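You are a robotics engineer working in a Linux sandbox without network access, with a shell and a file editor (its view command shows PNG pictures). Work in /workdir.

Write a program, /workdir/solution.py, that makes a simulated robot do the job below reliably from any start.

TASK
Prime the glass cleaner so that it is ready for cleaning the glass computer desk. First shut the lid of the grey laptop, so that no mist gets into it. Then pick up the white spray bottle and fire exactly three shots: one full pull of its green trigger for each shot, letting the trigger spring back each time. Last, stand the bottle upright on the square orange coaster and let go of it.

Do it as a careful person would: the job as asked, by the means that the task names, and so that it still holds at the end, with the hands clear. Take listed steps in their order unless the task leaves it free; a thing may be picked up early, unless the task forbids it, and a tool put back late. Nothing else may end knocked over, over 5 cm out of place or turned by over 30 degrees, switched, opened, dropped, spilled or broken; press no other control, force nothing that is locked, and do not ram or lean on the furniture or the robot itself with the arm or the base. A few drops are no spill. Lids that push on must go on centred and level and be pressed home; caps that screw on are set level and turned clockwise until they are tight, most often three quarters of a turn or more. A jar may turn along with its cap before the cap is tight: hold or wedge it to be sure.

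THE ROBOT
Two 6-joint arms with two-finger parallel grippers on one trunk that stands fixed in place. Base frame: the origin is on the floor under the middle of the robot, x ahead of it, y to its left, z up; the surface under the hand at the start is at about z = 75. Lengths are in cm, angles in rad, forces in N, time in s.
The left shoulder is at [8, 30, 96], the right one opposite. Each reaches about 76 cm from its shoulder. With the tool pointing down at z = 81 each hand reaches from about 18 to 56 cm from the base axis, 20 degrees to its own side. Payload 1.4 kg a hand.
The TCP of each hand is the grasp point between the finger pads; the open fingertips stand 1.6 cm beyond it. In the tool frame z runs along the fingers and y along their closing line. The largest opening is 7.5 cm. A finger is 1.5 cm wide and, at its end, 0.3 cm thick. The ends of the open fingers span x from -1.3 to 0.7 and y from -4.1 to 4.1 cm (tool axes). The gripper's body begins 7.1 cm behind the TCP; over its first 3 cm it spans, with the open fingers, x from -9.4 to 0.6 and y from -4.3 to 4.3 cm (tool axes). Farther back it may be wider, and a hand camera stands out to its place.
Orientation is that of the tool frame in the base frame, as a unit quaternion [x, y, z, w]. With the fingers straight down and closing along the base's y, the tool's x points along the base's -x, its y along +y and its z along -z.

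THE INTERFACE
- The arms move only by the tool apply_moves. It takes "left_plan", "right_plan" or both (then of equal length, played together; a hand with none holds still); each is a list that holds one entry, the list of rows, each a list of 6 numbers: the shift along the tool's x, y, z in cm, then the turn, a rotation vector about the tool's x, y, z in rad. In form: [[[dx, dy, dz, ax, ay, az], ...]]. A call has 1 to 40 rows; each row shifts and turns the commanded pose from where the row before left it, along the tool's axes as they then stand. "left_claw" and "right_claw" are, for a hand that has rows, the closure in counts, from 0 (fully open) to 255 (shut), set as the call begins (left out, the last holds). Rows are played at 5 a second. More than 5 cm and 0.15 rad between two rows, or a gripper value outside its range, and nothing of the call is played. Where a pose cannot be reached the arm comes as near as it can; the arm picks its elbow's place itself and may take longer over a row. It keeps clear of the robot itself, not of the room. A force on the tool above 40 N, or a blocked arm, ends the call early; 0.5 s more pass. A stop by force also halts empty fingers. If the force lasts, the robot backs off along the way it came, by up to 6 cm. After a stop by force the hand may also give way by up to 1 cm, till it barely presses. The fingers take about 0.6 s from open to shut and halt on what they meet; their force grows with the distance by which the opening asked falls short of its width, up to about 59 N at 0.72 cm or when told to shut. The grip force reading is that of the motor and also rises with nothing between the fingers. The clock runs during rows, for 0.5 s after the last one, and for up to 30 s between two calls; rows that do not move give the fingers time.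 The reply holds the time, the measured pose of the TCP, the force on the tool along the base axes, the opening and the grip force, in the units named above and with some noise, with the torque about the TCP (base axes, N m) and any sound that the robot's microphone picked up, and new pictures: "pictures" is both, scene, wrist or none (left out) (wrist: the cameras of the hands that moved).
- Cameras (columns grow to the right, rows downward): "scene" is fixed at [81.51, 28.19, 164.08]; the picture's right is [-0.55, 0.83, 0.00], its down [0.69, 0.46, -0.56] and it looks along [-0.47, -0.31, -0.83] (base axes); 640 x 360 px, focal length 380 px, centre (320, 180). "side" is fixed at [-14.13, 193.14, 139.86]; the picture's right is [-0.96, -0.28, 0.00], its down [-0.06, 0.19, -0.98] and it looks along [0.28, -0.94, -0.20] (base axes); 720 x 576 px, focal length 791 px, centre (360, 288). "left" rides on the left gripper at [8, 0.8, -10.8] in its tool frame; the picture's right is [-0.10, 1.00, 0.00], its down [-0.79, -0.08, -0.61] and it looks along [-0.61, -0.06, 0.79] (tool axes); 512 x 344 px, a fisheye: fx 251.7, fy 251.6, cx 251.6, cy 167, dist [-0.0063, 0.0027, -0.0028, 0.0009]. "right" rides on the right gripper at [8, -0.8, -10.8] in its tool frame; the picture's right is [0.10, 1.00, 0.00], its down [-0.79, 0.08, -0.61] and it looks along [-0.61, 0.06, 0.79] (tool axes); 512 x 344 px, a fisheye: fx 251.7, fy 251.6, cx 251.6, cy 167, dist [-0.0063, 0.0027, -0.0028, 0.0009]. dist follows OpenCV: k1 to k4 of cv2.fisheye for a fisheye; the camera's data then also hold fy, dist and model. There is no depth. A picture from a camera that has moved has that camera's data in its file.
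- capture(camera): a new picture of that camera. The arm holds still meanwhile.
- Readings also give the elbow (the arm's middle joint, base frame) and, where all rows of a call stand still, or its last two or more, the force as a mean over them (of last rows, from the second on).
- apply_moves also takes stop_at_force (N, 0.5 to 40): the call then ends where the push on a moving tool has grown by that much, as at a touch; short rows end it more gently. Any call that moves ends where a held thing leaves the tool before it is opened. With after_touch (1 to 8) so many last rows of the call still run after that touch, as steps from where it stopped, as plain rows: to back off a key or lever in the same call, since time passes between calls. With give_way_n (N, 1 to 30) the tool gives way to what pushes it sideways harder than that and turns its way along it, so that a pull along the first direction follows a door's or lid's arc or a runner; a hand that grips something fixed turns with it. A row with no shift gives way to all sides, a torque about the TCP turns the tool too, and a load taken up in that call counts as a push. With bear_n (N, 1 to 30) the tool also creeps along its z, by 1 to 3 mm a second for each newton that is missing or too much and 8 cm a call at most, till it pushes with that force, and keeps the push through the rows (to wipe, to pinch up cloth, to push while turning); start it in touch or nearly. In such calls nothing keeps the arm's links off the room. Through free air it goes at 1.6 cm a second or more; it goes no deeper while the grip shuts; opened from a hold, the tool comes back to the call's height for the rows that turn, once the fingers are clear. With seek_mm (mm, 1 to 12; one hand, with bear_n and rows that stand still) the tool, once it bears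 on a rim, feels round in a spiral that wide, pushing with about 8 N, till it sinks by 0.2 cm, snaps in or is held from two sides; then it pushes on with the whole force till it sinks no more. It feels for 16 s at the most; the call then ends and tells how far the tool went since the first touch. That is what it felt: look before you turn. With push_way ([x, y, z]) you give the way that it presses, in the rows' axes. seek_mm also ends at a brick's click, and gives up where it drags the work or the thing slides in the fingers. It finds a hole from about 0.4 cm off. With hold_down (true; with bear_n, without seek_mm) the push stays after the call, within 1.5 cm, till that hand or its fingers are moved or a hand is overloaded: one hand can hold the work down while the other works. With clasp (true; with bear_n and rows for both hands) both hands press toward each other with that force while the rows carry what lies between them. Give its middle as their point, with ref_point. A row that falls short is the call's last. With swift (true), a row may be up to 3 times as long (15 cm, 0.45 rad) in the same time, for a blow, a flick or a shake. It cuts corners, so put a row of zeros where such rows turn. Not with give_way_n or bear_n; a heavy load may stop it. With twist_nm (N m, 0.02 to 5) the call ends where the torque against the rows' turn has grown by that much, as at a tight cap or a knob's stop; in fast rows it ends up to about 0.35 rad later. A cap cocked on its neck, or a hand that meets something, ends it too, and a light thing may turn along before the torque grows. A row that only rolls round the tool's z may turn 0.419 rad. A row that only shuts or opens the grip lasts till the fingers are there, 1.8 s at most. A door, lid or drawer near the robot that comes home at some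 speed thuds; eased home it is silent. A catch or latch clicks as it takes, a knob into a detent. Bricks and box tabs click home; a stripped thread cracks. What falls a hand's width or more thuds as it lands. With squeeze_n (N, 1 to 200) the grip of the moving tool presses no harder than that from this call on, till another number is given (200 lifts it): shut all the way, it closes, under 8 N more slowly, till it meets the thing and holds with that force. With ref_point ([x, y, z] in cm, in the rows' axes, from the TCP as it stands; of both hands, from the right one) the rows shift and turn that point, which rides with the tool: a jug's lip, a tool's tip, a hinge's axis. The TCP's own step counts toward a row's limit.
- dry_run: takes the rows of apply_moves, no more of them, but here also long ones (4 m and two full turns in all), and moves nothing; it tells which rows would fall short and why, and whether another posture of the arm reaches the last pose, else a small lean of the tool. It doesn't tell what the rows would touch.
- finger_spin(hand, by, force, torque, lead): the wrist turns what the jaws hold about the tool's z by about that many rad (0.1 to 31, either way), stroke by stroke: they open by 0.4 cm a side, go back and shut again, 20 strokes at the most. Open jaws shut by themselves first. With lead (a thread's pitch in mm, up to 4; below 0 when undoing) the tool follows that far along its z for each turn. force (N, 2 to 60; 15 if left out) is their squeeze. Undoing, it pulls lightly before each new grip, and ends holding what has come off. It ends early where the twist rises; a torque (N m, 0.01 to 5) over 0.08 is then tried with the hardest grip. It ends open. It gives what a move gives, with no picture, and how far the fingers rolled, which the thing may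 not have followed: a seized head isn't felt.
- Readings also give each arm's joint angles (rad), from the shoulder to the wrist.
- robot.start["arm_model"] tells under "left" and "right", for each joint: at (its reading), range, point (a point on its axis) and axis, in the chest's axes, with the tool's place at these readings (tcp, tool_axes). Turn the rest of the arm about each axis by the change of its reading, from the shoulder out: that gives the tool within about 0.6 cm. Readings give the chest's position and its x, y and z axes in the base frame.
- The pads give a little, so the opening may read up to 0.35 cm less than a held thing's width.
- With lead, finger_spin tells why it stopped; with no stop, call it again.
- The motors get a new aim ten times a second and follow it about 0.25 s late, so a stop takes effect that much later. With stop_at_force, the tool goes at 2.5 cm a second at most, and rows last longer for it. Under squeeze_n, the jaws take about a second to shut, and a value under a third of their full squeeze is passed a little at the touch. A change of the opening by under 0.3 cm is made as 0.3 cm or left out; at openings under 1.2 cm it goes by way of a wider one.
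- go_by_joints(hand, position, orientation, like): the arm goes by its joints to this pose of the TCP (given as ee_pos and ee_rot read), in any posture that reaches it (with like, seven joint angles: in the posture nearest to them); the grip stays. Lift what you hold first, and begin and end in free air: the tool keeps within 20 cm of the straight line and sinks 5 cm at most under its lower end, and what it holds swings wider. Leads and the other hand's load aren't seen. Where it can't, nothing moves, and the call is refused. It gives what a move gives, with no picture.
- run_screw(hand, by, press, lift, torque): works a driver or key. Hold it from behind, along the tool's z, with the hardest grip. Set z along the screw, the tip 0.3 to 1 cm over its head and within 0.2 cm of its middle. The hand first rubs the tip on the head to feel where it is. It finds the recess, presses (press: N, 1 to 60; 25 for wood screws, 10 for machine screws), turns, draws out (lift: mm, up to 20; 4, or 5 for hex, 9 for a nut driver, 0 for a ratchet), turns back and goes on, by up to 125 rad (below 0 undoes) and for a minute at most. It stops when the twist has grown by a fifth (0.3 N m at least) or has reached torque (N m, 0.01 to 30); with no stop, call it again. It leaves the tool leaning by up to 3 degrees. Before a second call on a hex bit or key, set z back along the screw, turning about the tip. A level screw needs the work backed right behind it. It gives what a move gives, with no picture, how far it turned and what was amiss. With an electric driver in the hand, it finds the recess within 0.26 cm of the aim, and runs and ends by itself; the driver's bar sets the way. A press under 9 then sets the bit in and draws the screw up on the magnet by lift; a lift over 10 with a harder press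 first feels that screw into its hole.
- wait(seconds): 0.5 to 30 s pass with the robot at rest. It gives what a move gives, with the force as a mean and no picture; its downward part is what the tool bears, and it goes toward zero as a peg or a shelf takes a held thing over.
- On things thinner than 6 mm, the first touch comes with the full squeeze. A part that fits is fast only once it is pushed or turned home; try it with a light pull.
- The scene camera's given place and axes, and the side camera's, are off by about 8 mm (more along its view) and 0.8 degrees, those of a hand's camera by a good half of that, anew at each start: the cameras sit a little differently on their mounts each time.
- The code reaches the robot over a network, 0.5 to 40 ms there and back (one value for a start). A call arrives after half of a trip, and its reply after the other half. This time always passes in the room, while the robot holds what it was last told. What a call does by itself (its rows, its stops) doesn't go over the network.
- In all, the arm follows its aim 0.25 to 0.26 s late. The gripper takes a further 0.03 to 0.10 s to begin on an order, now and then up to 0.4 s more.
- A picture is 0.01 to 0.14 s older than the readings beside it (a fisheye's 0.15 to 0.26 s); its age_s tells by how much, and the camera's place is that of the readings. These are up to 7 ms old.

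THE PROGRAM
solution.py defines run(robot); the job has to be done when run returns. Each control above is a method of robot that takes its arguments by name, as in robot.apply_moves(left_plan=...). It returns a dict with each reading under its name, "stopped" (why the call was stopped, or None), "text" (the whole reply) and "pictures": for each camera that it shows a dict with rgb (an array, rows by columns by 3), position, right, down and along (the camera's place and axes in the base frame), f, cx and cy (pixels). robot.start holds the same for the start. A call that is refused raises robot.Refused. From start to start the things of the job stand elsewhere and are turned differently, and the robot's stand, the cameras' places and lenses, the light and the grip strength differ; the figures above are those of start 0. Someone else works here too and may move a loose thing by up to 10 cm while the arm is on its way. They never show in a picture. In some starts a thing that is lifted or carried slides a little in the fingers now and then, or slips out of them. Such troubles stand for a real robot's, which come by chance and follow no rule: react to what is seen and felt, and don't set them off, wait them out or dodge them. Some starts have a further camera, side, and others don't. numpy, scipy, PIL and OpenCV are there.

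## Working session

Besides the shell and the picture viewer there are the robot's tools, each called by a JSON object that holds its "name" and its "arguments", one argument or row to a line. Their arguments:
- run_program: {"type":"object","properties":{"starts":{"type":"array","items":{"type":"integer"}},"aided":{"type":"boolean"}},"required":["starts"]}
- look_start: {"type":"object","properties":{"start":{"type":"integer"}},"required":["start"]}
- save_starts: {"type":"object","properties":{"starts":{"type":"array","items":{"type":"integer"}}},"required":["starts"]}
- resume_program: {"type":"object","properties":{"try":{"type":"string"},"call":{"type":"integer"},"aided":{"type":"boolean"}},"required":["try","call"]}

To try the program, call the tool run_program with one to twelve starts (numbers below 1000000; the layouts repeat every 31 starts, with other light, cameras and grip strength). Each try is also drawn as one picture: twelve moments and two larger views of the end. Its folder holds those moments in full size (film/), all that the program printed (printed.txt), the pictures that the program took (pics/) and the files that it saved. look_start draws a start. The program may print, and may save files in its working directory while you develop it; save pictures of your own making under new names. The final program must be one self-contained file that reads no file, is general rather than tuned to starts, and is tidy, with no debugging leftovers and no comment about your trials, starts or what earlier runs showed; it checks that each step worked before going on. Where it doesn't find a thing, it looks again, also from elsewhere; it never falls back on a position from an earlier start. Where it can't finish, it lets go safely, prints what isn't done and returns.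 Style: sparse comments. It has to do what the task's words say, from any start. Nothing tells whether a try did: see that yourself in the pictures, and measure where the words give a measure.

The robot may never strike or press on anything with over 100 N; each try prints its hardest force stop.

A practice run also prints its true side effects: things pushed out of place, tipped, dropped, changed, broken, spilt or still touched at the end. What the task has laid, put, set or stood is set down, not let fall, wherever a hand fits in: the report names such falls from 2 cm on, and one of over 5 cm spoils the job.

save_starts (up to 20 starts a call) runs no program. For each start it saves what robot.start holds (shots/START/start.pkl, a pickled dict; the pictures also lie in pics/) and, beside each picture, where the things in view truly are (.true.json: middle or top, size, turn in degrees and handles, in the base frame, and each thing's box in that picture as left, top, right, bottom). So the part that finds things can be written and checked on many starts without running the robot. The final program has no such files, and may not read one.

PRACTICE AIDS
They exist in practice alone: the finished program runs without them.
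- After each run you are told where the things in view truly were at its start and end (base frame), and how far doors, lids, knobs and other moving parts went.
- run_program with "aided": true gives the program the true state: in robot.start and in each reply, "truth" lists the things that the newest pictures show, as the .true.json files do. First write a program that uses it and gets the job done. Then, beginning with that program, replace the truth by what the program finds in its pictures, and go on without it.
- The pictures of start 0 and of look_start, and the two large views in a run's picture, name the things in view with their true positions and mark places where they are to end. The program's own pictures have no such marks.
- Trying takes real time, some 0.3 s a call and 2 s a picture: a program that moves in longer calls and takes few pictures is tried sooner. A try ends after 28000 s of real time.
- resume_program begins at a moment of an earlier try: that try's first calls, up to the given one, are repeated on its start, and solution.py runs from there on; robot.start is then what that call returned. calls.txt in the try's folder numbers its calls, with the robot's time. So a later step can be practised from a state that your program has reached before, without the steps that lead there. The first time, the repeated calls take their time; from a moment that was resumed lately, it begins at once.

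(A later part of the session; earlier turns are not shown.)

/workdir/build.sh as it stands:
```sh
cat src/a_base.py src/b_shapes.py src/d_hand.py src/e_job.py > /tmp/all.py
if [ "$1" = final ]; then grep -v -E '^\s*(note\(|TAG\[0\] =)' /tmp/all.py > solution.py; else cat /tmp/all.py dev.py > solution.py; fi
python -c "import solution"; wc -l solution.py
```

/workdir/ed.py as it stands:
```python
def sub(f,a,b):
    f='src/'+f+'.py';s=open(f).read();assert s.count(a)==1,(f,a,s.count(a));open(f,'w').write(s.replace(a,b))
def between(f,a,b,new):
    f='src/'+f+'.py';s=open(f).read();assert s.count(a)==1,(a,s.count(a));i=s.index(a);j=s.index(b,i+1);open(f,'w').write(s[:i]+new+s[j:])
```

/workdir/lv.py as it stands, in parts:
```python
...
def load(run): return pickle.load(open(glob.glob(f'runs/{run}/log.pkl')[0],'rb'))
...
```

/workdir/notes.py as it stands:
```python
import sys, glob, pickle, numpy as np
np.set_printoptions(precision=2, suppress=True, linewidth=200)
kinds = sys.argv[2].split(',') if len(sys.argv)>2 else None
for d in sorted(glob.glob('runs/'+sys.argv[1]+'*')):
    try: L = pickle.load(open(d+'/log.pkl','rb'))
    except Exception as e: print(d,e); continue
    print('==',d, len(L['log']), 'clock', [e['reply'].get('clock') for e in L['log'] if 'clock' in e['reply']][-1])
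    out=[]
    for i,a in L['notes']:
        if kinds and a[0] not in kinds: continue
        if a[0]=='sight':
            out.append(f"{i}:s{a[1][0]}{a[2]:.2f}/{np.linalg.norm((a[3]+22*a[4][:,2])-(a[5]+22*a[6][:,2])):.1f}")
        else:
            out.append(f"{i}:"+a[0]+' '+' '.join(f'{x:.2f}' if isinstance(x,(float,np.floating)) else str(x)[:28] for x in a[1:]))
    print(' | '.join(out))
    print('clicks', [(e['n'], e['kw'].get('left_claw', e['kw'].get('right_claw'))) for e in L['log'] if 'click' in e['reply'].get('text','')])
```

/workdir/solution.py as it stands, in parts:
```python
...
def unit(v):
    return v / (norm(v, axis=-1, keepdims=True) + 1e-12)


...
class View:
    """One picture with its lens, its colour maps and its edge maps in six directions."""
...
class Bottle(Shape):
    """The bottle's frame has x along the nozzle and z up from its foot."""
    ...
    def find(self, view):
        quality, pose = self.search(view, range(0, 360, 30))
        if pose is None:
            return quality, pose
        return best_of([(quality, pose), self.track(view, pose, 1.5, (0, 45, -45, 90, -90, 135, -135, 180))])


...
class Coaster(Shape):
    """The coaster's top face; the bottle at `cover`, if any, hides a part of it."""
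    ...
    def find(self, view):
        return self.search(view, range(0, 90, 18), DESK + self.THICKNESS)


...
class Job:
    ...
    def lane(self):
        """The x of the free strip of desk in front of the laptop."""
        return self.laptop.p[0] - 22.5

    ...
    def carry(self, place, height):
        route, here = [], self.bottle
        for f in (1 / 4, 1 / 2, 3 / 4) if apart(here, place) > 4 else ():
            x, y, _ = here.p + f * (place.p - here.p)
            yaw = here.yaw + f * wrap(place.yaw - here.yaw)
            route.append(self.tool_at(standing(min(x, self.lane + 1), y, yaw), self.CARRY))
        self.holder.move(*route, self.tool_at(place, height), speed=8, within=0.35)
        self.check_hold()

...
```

{"name": "run_program", "arguments": {
  "starts": [5006,5019,5021,6029,6043,6021]
}}

```text
start 5006: the program ran to its end; ended at 256 s after 137 calls; force stops 0; side effects: none; picture: runs/024_start5006/film.png
truly, at the start (base frame, cm): laptop lid middle [74.7, 14.7, 90.0], turned to 60.0 degrees (shut 0.0, open 115.0); spray bottle middle [51.7, -15.2, 88.5], turned -101.0 degrees; spray bottle trigger middle [52.4, -11.6, 97.5], turned to -0.0 degrees (shut 0.0, open 20.0); band coaster middle [46.7, 16.4, 75.2], turned 28.0 degrees; keyboard middle [39.0, 24.5, 66.9], turned -89.0 degrees; keyboard tray middle [41.8, 18.0, 65.2], slid to 21.0 (shut 0.0, open 24.0); computer mouse middle [37.5, -5.5, 67.5], turned -70.0 degrees; desk sign middle [63.5, 51.0, 78.1], turned -94.0 degrees; laptop stand middle [68.0, 14.5, 76.5], turned -90.0 degrees; laptop middle [69.0, 14.7, 78.9], turned -90.0 degrees; monitor middle [68.0, -51.0, 96.2], turned -137.0 degrees; monitor power button middle [48.5, -66.8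, 84.6], slid to -0.0 (shut 0.0, open 0.2); note block middle [71.0, -11.0, 77.0], turned -93.0 degrees; mobile phone middle [74.0, -13.0, 79.4], turned -75.0 degrees; glasses case middle [5.0, -53.0, 76.9], turned -90.0 degrees
truly, at the end (base frame, cm): laptop lid middle [69.0, 14.7, 80.3], turned to -0.0 degrees (shut 0.0, open 115.0); spray bottle middle [46.7, 16.1, 88.9], turned -131.0 degrees; spray bottle trigger middle [49.1, 18.9, 97.9], turned to -0.0 degrees (shut 0.0, open 20.0); band coaster middle [46.7, 16.4, 75.2], turned 28.0 degrees; monitor power button middle [48.5, -66.8, 84.6], slid to -0.0 (shut 0.0, open 0.2); monitor middle [68.0, -51.0, 96.2], turned -137.0 degrees; glasses case middle [5.0, -53.0, 76.9], turned -90.0 degrees; keyboard middle [39.0, 24.5, 66.9], turned -89.0 degrees
truly, parts that move: laptop lid turns from 0 (shut) to 115 (open) degrees: 60 at the start, -0 to 60 on the way, -0 at the end; spray bottle trigger turns from 0 (shut) to 20 (open) degrees: -0 at the start, -0 to 20 on the way, -0 at the end; keyboard tray slides from 0 (shut) to 240 (open) mm: 210 at the start, 210 to 210 on the way, 210 at the end; monitor power button slides from 0 (shut) to 2 (open) mm: -0 at the start, -0 to -0 on the way, -0 at the end; computer disc tray slides from 0 (shut) to 135 (open) mm: 0 at the start, 0 to 0 on the way, 0 at the end
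Done.

start 5019: the program ran to its end; ended at 331 s after 190 calls; force stops 0; side effects: none; picture: runs/024_start5019/film.png
truly, at the start (base frame, cm): laptop lid middle [64.7, 9.7, 90.0], turned to 60.0 degrees (shut 0.0, open 115.0); spray bottle middle [35.5, -2.9, 88.5], turned -29.0 degrees; spray bottle trigger middle [32.3, -1.1, 97.5], turned to -0.0 degrees (shut 0.0, open 20.0); band coaster middle [36.3, 10.1, 75.2], turned 67.0 degrees; desk sign middle [53.5, 46.0, 78.1], turned -94.0 degrees; keyboard middle [29.0, 19.5, 66.9], turned -89.0 degrees; note block middle [61.0, -16.0, 77.0], turned -93.0 degrees; mobile phone middle [64.0, -18.0, 79.4], turned -75.0 degrees; laptop middle [59.0, 9.7, 78.9], turned -90.0 degrees; laptop stand middle [58.0, 9.5, 76.5], turned -90.0 degrees; keyboard tray middle [31.8, 13.0, 65.2], slid to 21.0 (shut 0.0, open 24.0); computer mouse middle [27.5, -10.5, 67.5], turned -70.0 degrees; computer disc tray middle [71.5, 32.5, 95.3], slid to 0.0 (shut 0.0, open 13.5); monitor middle [58.0, -56.0, 96.2], turned -137.0 degrees; computer middle [71.5, 42.5, 88.1], turned 0.0 degrees; headphones middle [71.5, 43.0, 104.4], turned -20.0 degrees
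truly, at the end (base frame, cm): laptop lid middle [59.1, 9.7, 80.3], turned to -0.0 degrees (shut 0.0, open 115.0); spray bottle middle [36.5, 10.2, 88.9], turned -140.0 degrees; spray bottle trigger middle [39.4, 12.6, 97.9], turned to -0.0 degrees (shut 0.0, open 20.0); band coaster middle [36.3, 10.1, 75.2], turned 66.0 degrees; monitor middle [58.0, -56.0, 96.2], turned -137.0 degrees; desk sign middle [53.5, 46.0, 78.1], turned -94.0 degrees; headphones middle [71.5, 43.0, 104.4], turned -20.0 degrees; monitor power button middle [38.5, -71.8, 84.6], slid to -0.0 (shut 0.0, open 0.2); computer disc tray middle [71.5, 32.5, 95.3], slid to 0.0 (shut 0.0, open 13.5)
truly, parts that move: laptop lid turns from 0 (shut) to 115 (open) degrees: 60 at the start, -0 to 60 on the way, -0 at the end; spray bottle trigger turns from 0 (shut) to 20 (open) degrees: -0 at the start, -0 to 20 on the way, -0 at the end; keyboard tray slides from 0 (shut) to 240 (open) mm: 210 at the start, 210 to 210 on the way, 210 at the end; computer disc tray slides from 0 (shut) to 135 (open) mm: 0 at the start, 0 to 0 on the way, 0 at the end; monitor power button slides from 0 (shut) to 2 (open) mm: -0 at the start, -0 to -0 on the way, -0 at the end; computer power button slides from 0 (shut) to 2 (open) mm: -0 at the start, -0 to -0 on the way, -0 at the end
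   # 22 ['heard: thud'] None []
Setback: I do not see the bottle where it was.
Done.

start 5021: the program ran to its end; ended at 215 s after 118 calls; force stops 0; side effects: none; picture: runs/024_start5021/film.png
truly, at the start (base frame, cm): laptop lid middle [74.7, 14.7, 90.0], turned to 60.0 degrees (shut 0.0, open 115.0); spray bottle middle [50.7, -18.6, 88.5], turned 110.0 degrees; spray bottle trigger middle [51.9, -22.1, 97.5], turned to -0.0 degrees (shut 0.0, open 20.0); band coaster middle [47.8, 19.2, 75.2], turned 89.0 degrees; keyboard middle [39.0, 24.5, 66.9], turned -89.0 degrees; keyboard tray middle [41.8, 18.0, 65.2], slid to 21.0 (shut 0.0, open 24.0); computer mouse middle [37.5, -5.5, 67.5], turned -70.0 degrees; desk sign middle [63.5, 51.0, 78.1], turned -94.0 degrees; laptop stand middle [68.0, 14.5, 76.5], turned -90.0 degrees; laptop middle [69.0, 14.7, 78.9], turned -90.0 degrees; monitor middle [68.0, -51.0, 96.2], turned -137.0 degrees; monitor power button middle [48.5, -66.8, 84.6], slid to -0.0 (shut 0.0, open 0.2); note block middle [71.0, -11.0, 77.0], turned -93.0 degrees; mobile phone middle [74.0, -13.0, 79.4], turned -75.0 degrees; glasses case middle [5.0, -53.0, 76.9], turned -90.0 degrees
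truly, at the end (base frame, cm): laptop lid middle [69.0, 14.7, 80.3], turned to -0.0 degrees (shut 0.0, open 115.0); spray bottle middle [48.1, 19.6, 88.9], turned -176.0 degrees; spray bottle trigger middle [51.7, 19.8, 97.9], turned to -0.0 degrees (shut 0.0, open 20.0); band coaster middle [47.8, 19.2, 75.2], turned 89.0 degrees; monitor power button middle [48.5, -66.8, 84.6], slid to -0.0 (shut 0.0, open 0.2); monitor middle [68.0, -51.0, 96.2], turned -137.0 degrees; glasses case middle [5.0, -53.0, 76.9], turned -90.0 degrees
truly, parts that move: laptop lid turns from 0 (shut) to 115 (open) degrees: 60 at the start, -0 to 60 on the way, -0 at the end; spray bottle trigger turns from 0 (shut) to 20 (open) degrees: -0 at the start, -0 to 20 on the way, -0 at the end; keyboard tray slides from 0 (shut) to 240 (open) mm: 210 at the start, 210 to 210 on the way, 210 at the end; monitor power button slides from 0 (shut) to 2 (open) mm: -0 at the start, -0 to -0 on the way, -0 at the end; computer disc tray slides from 0 (shut) to 135 (open) mm: 0 at the start, 0 to 0 on the way, 0 at the end; computer power button slides from 0 (shut) to 2 (open) mm: -0 at the start, -0 to -0 on the way, -0 at the end; computer eject button slides from 0 (shut) to 2 (open) mm: -0 at the start, -0 to -0 on the way, -0 at the end
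   # 22 ['heard: thud'] None []
Done.

start 6029: the program ran to its end; ended at 238 s after 135 calls; force stops 0; side effects: none; picture: runs/024_start6029/film.png
truly, at the start (base frame, cm): laptop lid middle [74.7, 14.7, 90.0], turned to 60.0 degrees (shut 0.0, open 115.0); spray bottle middle [51.7, -15.2, 88.5], turned -101.0 degrees; spray bottle trigger middle [52.4, -11.6, 97.5], turned to -0.0 degrees (shut 0.0, open 20.0); band coaster middle [46.7, 16.4, 75.2], turned 28.0 degrees; keyboard middle [39.0, 24.5, 66.9], turned -89.0 degrees; keyboard tray middle [41.8, 18.0, 65.2], slid to 21.0 (shut 0.0, open 24.0); computer mouse middle [37.5, -5.5, 67.5], turned -70.0 degrees; desk sign middle [63.5, 51.0, 78.1], turned -94.0 degrees; laptop stand middle [68.0, 14.5, 76.5], turned -90.0 degrees; laptop middle [69.0, 14.7, 78.9], turned -90.0 degrees; monitor middle [68.0, -51.0, 96.2], turned -137.0 degrees; monitor power button middle [48.5, -66.8, 84.6], slid to -0.0 (shut 0.0, open 0.2); note block middle [71.0, -11.0, 77.0], turned -93.0 degrees; mobile phone middle [74.0, -13.0, 79.4], turned -75.0 degrees; computer disc tray middle [81.5, 37.5, 95.3], slid to 0.0 (shut 0.0, open 13.5)
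truly, at the end (base frame, cm): laptop lid middle [69.1, 14.7, 80.3], turned to -0.0 degrees (shut 0.0, open 115.0); spray bottle middle [46.5, 17.5, 88.9], turned -131.0 degrees; spray bottle trigger middle [49.0, 20.3, 97.9], turned to -0.0 degrees (shut 0.0, open 20.0); band coaster middle [46.7, 16.4, 75.2], turned 28.0 degrees; monitor power button middle [48.5, -66.8, 84.6], slid to -0.0 (shut 0.0, open 0.2); monitor middle [68.0, -51.0, 96.2], turned -137.0 degrees; glasses case middle [5.0, -53.0, 76.9], turned -90.0 degrees; keyboard middle [39.0, 24.5, 66.9], turned -89.0 degrees
truly, parts that move: laptop lid turns from 0 (shut) to 115 (open) degrees: 60 at the start, -0 to 60 on the way, -0 at the end; spray bottle trigger turns from 0 (shut) to 20 (open) degrees: -0 at the start, -0 to 20 on the way, -0 at the end; keyboard tray slides from 0 (shut) to 240 (open) mm: 210 at the start, 210 to 210 on the way, 210 at the end; monitor power button slides from 0 (shut) to 2 (open) mm: -0 at the start, -0 to -0 on the way, -0 at the end; computer disc tray slides from 0 (shut) to 135 (open) mm: 0 at the start, 0 to 0 on the way, 0 at the end; computer power button slides from 0 (shut) to 2 (open) mm: -0 at the start, -0 to -0 on the way, -0 at the end; computer eject button slides from 0 (shut) to 2 (open) mm: -0 at the start, -0 to -0 on the way, -0 at the end
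Done.

start 6043: the program ran to its end; ended at 320 s after 183 calls; force stops 0; side effects: none; picture: runs/024_start6043/film.png
truly, at the start (base frame, cm): laptop lid middle [74.7, 14.7, 90.0], turned to 60.0 degrees (shut 0.0, open 115.0); spray bottle middle [48.4, -18.7, 88.5], turned -10.0 degrees; spray bottle trigger middle [44.7, -18.0, 97.5], turned to -0.0 degrees (shut 0.0, open 20.0); band coaster middle [46.2, -2.8, 75.2], turned -40.0 degrees; keyboard middle [39.0, 24.5, 66.9], turned -89.0 degrees; keyboard tray middle [41.8, 18.0, 65.2], slid to 21.0 (shut 0.0, open 24.0); computer mouse middle [37.5, -5.5, 67.5], turned -70.0 degrees; desk sign middle [63.5, 51.0, 78.1], turned -94.0 degrees; laptop stand middle [68.0, 14.5, 76.5], turned -90.0 degrees; laptop middle [69.0, 14.7, 78.9], turned -90.0 degrees; monitor middle [68.0, -51.0, 96.2], turned -137.0 degrees; monitor power button middle [48.5, -66.8, 84.6], slid to -0.0 (shut 0.0, open 0.2); note block middle [71.0, -11.0, 77.0], turned -93.0 degrees; mobile phone middle [74.0, -13.0, 79.4], turned -75.0 degrees; glasses case middle [5.0, -53.0, 76.9], turned -90.0 degrees
truly, at the end (base frame, cm): laptop lid middle [69.0, 14.7, 80.3], turned to -0.0 degrees (shut 0.0, open 115.0); spray bottle middle [46.4, -1.6, 88.9], turned 151.0 degrees; spray bottle trigger middle [49.6, -3.3, 97.9], turned to -0.0 degrees (shut 0.0, open 20.0); band coaster middle [46.2, -2.7, 75.2], turned -40.0 degrees; monitor power button middle [48.5, -66.8, 84.6], slid to -0.0 (shut 0.0, open 0.2); monitor middle [68.0, -51.0, 96.2], turned -137.0 degrees; glasses case middle [5.0, -53.0, 76.9], turned -90.0 degrees
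truly, parts that move: laptop lid turns from 0 (shut) to 115 (open) degrees: 60 at the start, -0 to 60 on the way, -0 at the end; spray bottle trigger turns from 0 (shut) to 20 (open) degrees: -0 at the start, -0 to 20 on the way, -0 at the end; keyboard tray slides from 0 (shut) to 240 (open) mm: 210 at the start, 210 to 210 on the way, 210 at the end; monitor power button slides from 0 (shut) to 2 (open) mm: -0 at the start, -0 to -0 on the way, -0 at the end; computer disc tray slides from 0 (shut) to 135 (open) mm: 0 at the start, 0 to 0 on the way, 0 at the end; computer power button slides from 0 (shut) to 2 (open) mm: -0 at the start, -0 to -0 on the way, -0 at the end; computer eject button slides from 0 (shut) to 2 (open) mm: -0 at the start, -0 to -0 on the way, -0 at the end
   # 23 ['heard: thud'] None []
Done.

start 6021: the program ran to its end; ended at 283 s after 162 calls; force stops 0; side effects: none; picture: runs/024_start6021/film.png
truly, at the start (base frame, cm): laptop lid middle [64.7, 14.7, 90.0], turned to 60.0 degrees (shut 0.0, open 115.0); spray bottle middle [39.9, -10.6, 88.5], turned 47.0 degrees; spray bottle trigger middle [37.4, -13.3, 97.5], turned to -0.0 degrees (shut 0.0, open 20.0); band coaster middle [36.1, 4.5, 75.2], turned -156.0 degrees; keyboard middle [29.0, 24.5, 66.9], turned -89.0 degrees; laptop middle [59.0, 14.7, 78.9], turned -90.0 degrees; laptop stand middle [58.0, 14.5, 76.5], turned -90.0 degrees; keyboard tray middle [31.8, 18.0, 65.2], slid to 21.0 (shut 0.0, open 24.0); desk sign middle [53.5, 51.0, 78.1], turned -94.0 degrees; monitor middle [58.0, -51.0, 96.2], turned -137.0 degrees; note block middle [61.0, -11.0, 77.0], turned -93.0 degrees; mobile phone middle [64.0, -13.0, 79.4], turned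 -75.0 degrees; computer disc tray middle [71.5, 37.5, 95.3], slid to 0.0 (shut 0.0, open 13.5); computer mouse middle [27.5, -5.5, 67.5], turned -70.0 degrees; computer middle [71.5, 47.5, 88.1], turned 0.0 degrees; computer eject button middle [76.5, 31.7, 92.8], slid to -0.0 (shut 0.0, open 0.2)
truly, at the end (base frame, cm): laptop lid middle [59.1, 14.7, 80.3], turned to -0.0 degrees (shut 0.0, open 115.0); spray bottle middle [36.4, 4.5, 88.9], turned 160.0 degrees; spray bottle trigger middle [39.8, 3.3, 97.9], turned to -0.0 degrees (shut 0.0, open 20.0); band coaster middle [36.1, 4.5, 75.2], turned -156.0 degrees; monitor middle [58.0, -51.0, 96.2], turned -137.0 degrees; monitor power button middle [38.5, -66.8, 84.6], slid to -0.0 (shut 0.0, open 0.2); desk sign middle [53.5, 51.0, 78.1], turned -94.0 degrees; headphones middle [71.5, 48.0, 104.4], turned -20.0 degrees; computer disc tray middle [71.5, 37.5, 95.3], slid to 0.0 (shut 0.0, open 13.5); keyboard middle [29.0, 24.5, 66.9], turned -89.0 degrees
truly, parts that move: laptop lid turns from 0 (shut) to 115 (open) degrees: 60 at the start, -0 to 60 on the way, -0 at the end; spray bottle trigger turns from 0 (shut) to 20 (open) degrees: -0 at the start, -0 to 20 on the way, -0 at the end; keyboard tray slides from 0 (shut) to 240 (open) mm: 210 at the start, 210 to 210 on the way, 210 at the end; computer disc tray slides from 0 (shut) to 135 (open) mm: 0 at the start, 0 to 0 on the way, 0 at the end; computer eject button slides from 0 (shut) to 2 (open) mm: -0 at the start, -0 to -0 on the way, -0 at the end; monitor power button slides from 0 (shut) to 2 (open) mm: -0 at the start, -0 to -0 on the way, -0 at the end; computer power button slides from 0 (shut) to 2 (open) mm: -0 at the start,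 -0 to -0 on the way, -0 at the end
Done.
```

```bash
cd /workdir; python3 notes.py 024_start5019; python3 notes.py 024 hold,miss,slid,gap | grep -v clicks | cut -c1-600; ls runs/024_start5019/pics | grep png | tr '\n' ' '
```

```text
== runs/024_start5019 190 clock 331.2
13:find open laptop 0.72 | 25:lid [-17.3   -0.13   2.39] | 33:shut 0.12 | 36:find bottle standing on the desk 0.84 | 37:find coaster 0.96 | 37:grasp -1.00 0.40 6 | 37:hold left 40 180 | 40:sl0.62/1.9 | 43:sl0.61/0.6 | 46:sl0.57/0.5 | 49:sl0.54/0.1 | 51:sl0.54/0.0 | 54:sl0.54/0.0 | 54:slid [ 0.    0.02 -0.03] | 64:sl0.54/0.1 | 64:slid [-0.03 -0.09  0.05] | 69:down 0.31 | 75:find bottle standing on the desk 0.84 | 76:find coaster 0.97 | 76:grasp 0.40 0.40 6 | 76:hold right 40 0 | 79:sr0.65/2.3 | 82:sr0.63/1.1 | 85:sr0.67/0.1 | 88:sr0.69/0.3 | 90:sr0.67/0.1 | 93:sr0.09/3.3 | 94:sr0.12/3.6 | 100:down 2.99 | 106:find bottle standing on the desk 0.81 | 107:find coaster 0.97 | 107:grasp 0.40 0.40 6 | 107:hold right 30 0 | 110:sr0.66/2.4 | 113:sr0.61/1.2 | 116:sr0.65/0.2 | 119:sr0.63/0.2 | 121:sr0.63/0.1 | 124:sr0.63/0.2 | 124:slid [-0.2  -0.09  0.11] | 130:sr0.53/0.3 | 130:slid [ 0.26  0.08 -0.09] | 133:sl0.36/1.3 | 136:sl0.29/0.4 | 141:sl0.34/0.3 | 146:sl0.37/0.3 | 151:sl0.36/0.2 | 154:sl0.32/0.5 | 154:pinch [-0.57  0.23  0.27] | 155:gap 5.19 | 157:sl0.30/0.2 | 157:pinch [-0.57  0.06  0.45] | 158:gap 5.19 | 160:sl0.29/0.1 | 160:pinch [-0.59 -0.05  0.54] | 161:gap 5.17 | 167:miss 0.60 0.98 [-0.1  31.11 -0.  ] 2.89 | 167:find bottle and the coaster toget 1.20 | 172:sr0.64/0.6 | 172:slid [-0.32 -0.05 -0.46] | 173:miss 0.75 0.96 [-0.82  0.72 -0.  ] 2.85 | 173:find bottle and the coaster toget 1.50 | 176:sr0.65/0.0 | 176:slid [-0.03 -0.02  0.03] | 177:miss 0.74 0.96 [-0.05  0.23 -0.  ] 3.58 | 177:find bottle and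 the coaster toget 1.47 | 182:down 0.64 | 188:miss 0.78 0.94 [-0.02  0.05  0.  ] 0.56 | 188:find bottle and the coaster toget 1.56
clicks [(155, 255), (158, 255), (161, 255)]
== runs/024_start5006 137 clock 255.5
58:hold right 22 -18 | 81:slid [-0.01  0.04 -0.06] | 84:slid [ 0.16 -0.04  0.05] | 104:gap 4.24 | 107:gap 4.24 | 110:gap 4.28 | 116:miss 0.58 0.97 [ 3.2  31.47 -0.  ] 1.03 | 123:slid [-0.13  0.   -0.05] | 124:miss 0.76 0.96 [-0.04  0.32 -0.  ] 0.78 | 135:miss 0.87 0.94 [0.18 0.45 0.  ] 0.58
== runs/024_start5019 190 clock 331.2
37:hold left 40 180 | 54:slid [ 0.    0.02 -0.03] | 64:slid [-0.03 -0.09  0.05] | 76:hold right 40 0 | 107:hold right 30 0 | 124:slid [-0.2  -0.09  0.11] | 130:slid [ 0.26  0.08 -0.09] | 155:gap 5.19 | 158:gap 5.19 | 161:gap 5.17 | 167:miss 0.60 0.98 [-0.1  31.11 -0.  ] 2.89 | 172:slid [-0.32 -0.05 -0.46] | 173:miss 0.75 0.96 [-0.82  0.72 -0.  ] 2.85 | 176:slid [-0.03 -0.02  0.03] | 177:miss 0.74 0.96 [-0.05  0.23 -0.  ] 3.58 | 188:miss 0.78 0.94 [-0.02  0.05  0.  ] 0.56
== runs/024_start5021 118 clock 215.2
37:hold left 22 0 | 62:slid [-0.04 -0.04 -0.09] | 67:slid [ 0.07 -0.07 -0.04] | 85:gap 4.99 | 88:gap 4.96 | 91:gap 4.93 | 97:miss 0.61 0.98 [ 2.65 10.72 -0.  ] 0.74 | 104:slid [-0.12 -0.37  0.06] | 105:miss 0.66 0.92 [ 0.01  0.15 -0.  ] 1.49 | 116:miss 0.73 0.87 [0.29 0.16 0.  ] 0.68
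== runs/024_start6021 162 clock 282.8
37:hold right 40 180 | 56:slid [-0.08  0.05 -0.04] | 61:slid [ 0.   -0.01 -0.05] | 73:hold left 30 0 | 100:slid [-0.05  0.05  0.05] | 106:slid [ 0.06  0.01 -1.25] | 127:gap 4.96 | 130:gap 5.00 | 133:gap 5.00 | 139:miss 0.81 0.95 [ -0.91 -16.34  -0.  ] 2.35 | 144:slid [-0.01  0.    0.  ] | 145:miss 0.84 0.95 [-0.26 -0.6  -0.  ] 2.43 | 148:slid [-0.03 -0.06 -0.06] | 149:miss 0.83 0.95 [-0.14 -0.04 -0.  ] 2.95 | 160:miss 0.89 0.91 [-0.01 -0.23  0.  ] 0.82
== runs/024_start6029 135 clock 237.7
37:hold right 30 -18 | 56:slid [-0.02 -0.    0.01] | 61:slid [ 0.31  0.03 -0.06] | 100:gap 5.23 | 103:gap 5.23 | 106:gap 5.19 | 112:miss 0.78 0.92 [-0.05 32.2  -0.  ] 1.00 | 117:slid [-0.3  -0.07  0.1 ] | 118:miss 0.83 0.94 [ 0.65  0.91 -0.  ] 0.71 | 121:slid [ 0.03 -0.   -0.05] | 122:miss 0.82 0.95 [ 0.13 -0.05 -0.  ] 0.61 | 133:miss 0.89 0.94 [ 0.35 -1.03 -0.  ] 0.96
== runs/024_start6043 183 clock 319.8
37:hold right 40 180 | 56:slid [-0.03  0.03 -0.09] | 62:slid [ 0.16 -0.09  0.1 ] | 85:hold left 22 0 | 110:slid [-0.13  0.02 -0.03] | 116:slid [ 0.31 -0.01  0.03] | 148:gap 4.97 | 151:gap 4.88 | 154:gap 4.95 | 160:miss 0.64 0.84 [  1.36 -15.18  -0.  ] 4.91 | 165:slid [-0.08 -0.04  0.03] | 166:miss 0.57 0.80 [ 0.07 -0.72 -0.  ] 4.29 | 169:slid [-0.01  0.03  0.05] | 170:miss 0.58 0.79 [-0.07 -0.06 -0.  ] 4.42 | 181:miss 0.69 0.74 [ 0.19 -0.94  0.  ] 1.11
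000_left.png 000_right.png 000_scene.png 000_side.png 006_left.png 012_right.png 016_left.png 045_left.png 049_scene.png 050_scene.png 054_left.png 058_left.png 061_left.png 065_left.png 067_left.png 071_left.png 083_left.png 096_scene.png 097_scene.png 100_right.png 104_right.png 107_right.png 110_right.png 113_right.png 116_right.png 117_right.png 131_scene.png 132_scene.png 135_right.png 139_right.png 142_right.png 145_right.png 147_right.png 151_right.png 158_right.png 161_left.png 164_left.png 170_left.png 175_left.png 180_left.png 184_left.png 187_left.png 190_left.png 198_scene.png 203_right.png 204_scene.png 207_right.png 208_scene.png 220_scene.png 
```

```bash
cd /workdir; python3 -c "
from PIL import Image
ims=[Image.open(f'runs/024_start5019/pics/{n}_right.png').resize((384,258)) for n in ['113','116']]
ims+=[Image.open(f'runs/024_start5019/pics/{n}_scene.png').crop((170,40,490,298)) for n in ['097','131']]
m=Image.new('RGB',(384*2+640,258)); x=0
for im in ims: m.paste(im,(x,0)); x+=im.size[0]
m.save('v/m5019.png')
"; python3 - <<'E'
import pickle,numpy as np
L=pickle.load(open('/workdir/runs/024_start5019/log.pkl','rb'))['log']
for e in L[88:103]:
    r=e['reply']
    if 'right_ee_pos' in r: print(e['n'],e['call'],r['clock'],r['right_ee_pos'],r['right_finger_gap'],r['right_ft_force'],r['stopped'])
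E
```

```text
89 apply_moves 177.0 [33.4, -5.73, 100.96] 2.39 [-2.3, -1.5, -0.1] None
91 apply_moves 179.7 [33.32, -5.81, 104.34] 2.36 [-3.9, -2.6, -5.2] None
92 wait 180.7 [33.32, -5.81, 104.35] 2.36 [-1.7, -2.2, -3.8] None
95 go_by_joints 181.9 [33.69, -5.85, 104.28] 2.36 [2.6, 0.2, -0.5] None
96 go_by_joints 182.6 [33.87, -5.45, 104.16] 2.36 [0.7, 0.3, 1.5] None
97 go_by_joints 183.4 [34.23, -5.03, 104.02] 2.36 [-1.2, -0.3, 2.7] None
98 wait 184.4 [34.23, -5.03, 104.03] 2.36 [-0.7, -0.5, 3.0] None
99 apply_moves 187.2 [34.31, -4.68, 103.76] 2.36 [0.5, 0.2, 11.3] None
100 wait 188.2 [34.33, -4.7, 103.76] 2.36 [-1.0, -1.2, 10.0] None
101 apply_moves 190.1 [34.7, -5.59, 100.9] 7.5 [0.1, 0.0, 1.9] None
102 apply_moves 194.1 [32.07, -14.45, 111.71] 7.5 [1.0, 1.9, -1.6] None
103 wait 195.1 [32.07, -14.45, 111.72] 7.5 [0.0, 1.5, -1.2] None
```

View /workdir/v/m5019.png

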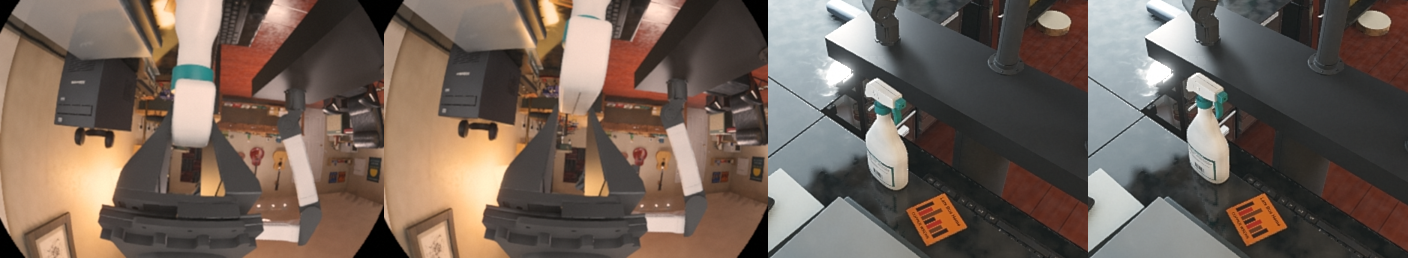

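```bash
cd /workdir; cat > t45.py <<'E'
import json, glob, sys, numpy as np
from PIL import Image
from multiprocessing import Pool
import solution as S
rows=np.load('layouts.npy')
def pic(f):
    j=json.load(open(f)); j['rgb']=np.array(Image.open(f[:-5]+'.png').convert('RGB')); return j
def one(d):
    s=int(d.split('start')[1]); L=rows[s%31]
    sc=sorted(glob.glob(d+'/pics/*_scene.json')); n=[int(f.split('/')[-1][:3]) for f in sc]
    pairs=[f for f,a,b in zip(sc,n,n[1:]) if b==a+1][1:4]
    out=[]
    for f in pairs:
        v=S.View(pic(f)); B=S.Bottle(); q,b=B.find(v)
        if q<0.45: continue
        qc,c=S.Coaster(B,b).find(v)
        def onto(p,z): r=S.unit(p-v.eye.p); return v.eye.p+r*(z-v.eye.p[2])/r[2]
        foot=onto(b.p,75)-onto(c.p,75.4)+[L[6],L[7],0]
        out.append(f'{foot[0]-L[1]+29:.1f}(y{foot[1]:.0f},yaw{b.yaw/S.DEG:.0f})')
    return d[5:]+' '+' '.join(out) if out else None
if __name__=='__main__':
    print('; '.join(r for r in Pool(2).map(one,sorted(glob.glob('runs/'+sys.argv[1]+'_start*'))) if r))
E
OMP_NUM_THREADS=1 python3 t45.py '02[123]'; OMP_NUM_THREADS=1 python3 t45.py 024
```

```text
021_start4997 6.8(y14,yaw95); 021_start5007 2.6(y13,yaw108) 4.9(y-4,yaw30) 3.8(y-5,yaw31); 021_start5012 3.8(y0,yaw-29); 021_start5017 5.1(y-3,yaw51); 021_start5019 3.5(y-2,yaw83) 5.9(y-6,yaw11); 021_start5021 9.0(y-16,yaw-73); 022_start4991 5.0(y-16,yaw-105); 022_start4992 3.1(y-4,yaw90); 022_start4998 3.8(y-17,yaw-112); 023_start5003 4.2(y-9,yaw-98); 023_start5006 0.9(y-15,yaw8); 023_start5009 3.8(y-11,yaw124) 4.4(y-4,yaw88) 8.4(y11,yaw49); 023_start5016 10.5(y-9,yaw120) 9.2(y-8,yaw122) 5.9(y-5,yaw92)
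024_start5019 4.2(y-5,yaw83) 2.8(y-6,yaw85); 024_start6021 6.6(y-12,yaw-107)
```

```bash
cd /workdir; python3 - <<'E'
from ed import *
sub('e_job','return self.laptop.p[0] - 22.5','return self.laptop.p[0] - 22')
sub('e_job','min(x, self.lane + 1)','min(x, self.lane)')
E
sh build.sh; OMP_NUM_THREADS=1 python3 t43.py 1 2 3 | cut -c1-200; sh build.sh final; diff solution_final_v1.py solution.py | grep '^>' | cut -c3-; awk 'length>120' solution.py | wc -l; python3 -m pyflakes solution.py 2>&1 | head; grep -n -i -E "note\(|TAG|pickle|open\(" solution.py
```

```text
1225 solution.py
13 r40/180(0.44) -> y-7 yaw-94(0.16) l22/0(0.44) | spray 49,16 yaw-10 0.52 0.97 | berth 0.88 5.1s
29 r40/180(0.50) -> y-12 yaw-94(0.17) l22/0(0.51) | spray 47,16 yaw-10 0.55 0.88 | berth 0.91 6.0s
77
1173 solution.py
        self.holder = self.hold = self.grasp = self.floor = None
        self.holds = list(itertools.product((right, left), (40 * DEG, 30 * DEG, 22 * DEG)))
        return self.laptop.p[0] - 22
    def berth(self, hand, grasp, spot):
        """(slack, place): the bottle at this spot, turned as suits the hand best."""
        places = (standing(*spot[:2], -hand.sign * yaw * DEG) for yaw in range(0, 91, 10))
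        return max(((self.room(hand, place, grasp), place) for place in places), key=lambda option: option[0])

    def reaches_coaster(self, hand, pitch):
        beyond = self.coaster.p + 2 * unit((self.coaster.p - hand.arm.points[0]) * [1, 1, 0])
        return self.berth(hand, head_grasp(pitch, 0), beyond)[0] > 0.25

    def best_grasp(self, bottle, holds, headings=(0,), skews=(0, -18, 18, -30, 30)):
        """(worth, hold, grasp). A skewed grasp is a last resort: the closing jaws turn the bottle into line."""
        best = (-np.inf,)
        for skew, heading, (hand, pitch) in itertools.product(skews, headings, holds):
            if best[0] < 0.4 - abs(skew) / 100:
                grasp = head_grasp(pitch, (heading + skew) * DEG)
                worth = min(0.4, self.room(hand, bottle, grasp)) - abs(skew) / 100
                best = best_of([best, (worth, (hand, pitch), grasp)])
        return best
    def plan_relay(self, holds):
        """A place to leave the bottle where it can be taken from behind, if possible with one of these holds."""
            room = self.room(self.holder, place, self.grasp)
            if room > 0:
                direct, any_way = (self.best_grasp(place, some, skews=(0,))[0] for some in (holds, self.holds))
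                room = min(room, max(direct, any_way - 0.4))
            return room - 0.6 * (apart(place, self.coaster) < 13) - 0.002 * apart(place, self.bottle)
                    for y in range(-17, 19, 5) for yaw in (-15, 0, 15, *range(70, 115, 6))), key=worth)
        """Take the bottle from behind its head with a hold that reaches the coaster; shift it first if need be."""
            holds = [hold for hold in self.holds if self.reaches_coaster(*hold)]
            direct, any_way = self.best_grasp(self.bottle, holds), self.best_grasp(self.bottle, self.holds, (0, 180))
            if not holds or any_way[0] < -0.3:
                raise Trouble("the bottle or the coaster is out of reach")
            if direct[0] >= min(0.15, any_way[0]):
                return self.pick_up(*direct[1:])
            self.pick_up(*any_way[1:])
            self.carry(self.plan_relay(holds), self.HOVER)
    def pick_up(self, hold, grasp):
        hand, self.hold = hold[0], hold
            route.append(self.tool_at(standing(min(x, self.lane), y, yaw), self.CARRY))
            room = min(0.45, helper.arm.slack(pinch, pinch.back(13)), holder.arm.slack(self.tool_at(place, self.SPRAY)))
                    for y in range(-20, 21, 4) for yaw in range(10, 41, 10)), key=worth)
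                _, place = self.berth(holder, self.grasp, place.p)
        """Free both hands, with the bottle standing away from the desk's edge; a hold that failed is tried last."""
                bottle = upright(self.holder.pose @ self.grasp.inverse())
                self.bottle = bottle.moved([np.clip(self.lane - bottle.p[0], 0, 1.5), 0, 0])
                self.holds.sort(key=lambda hold: hold == self.hold)
0
python3.13: No module named pyflakes
```

```bash
cd /workdir; python3 - <<'E'
from ed import *
sub('e_job','''        self.holds = list(''','''        # A hold is a hand and the pitch of its tool; the preferred ones come first.
        self.holds = list(''')
E
sh build.sh final; awk 'length>120' solution.py | wc -l; python3 -c "print(7006%31)"; md5sum solution.py
```

```text
1174 solution.py
0
0
d2a8e12b509db02e9634612f24a1b5a1  solution.py
```

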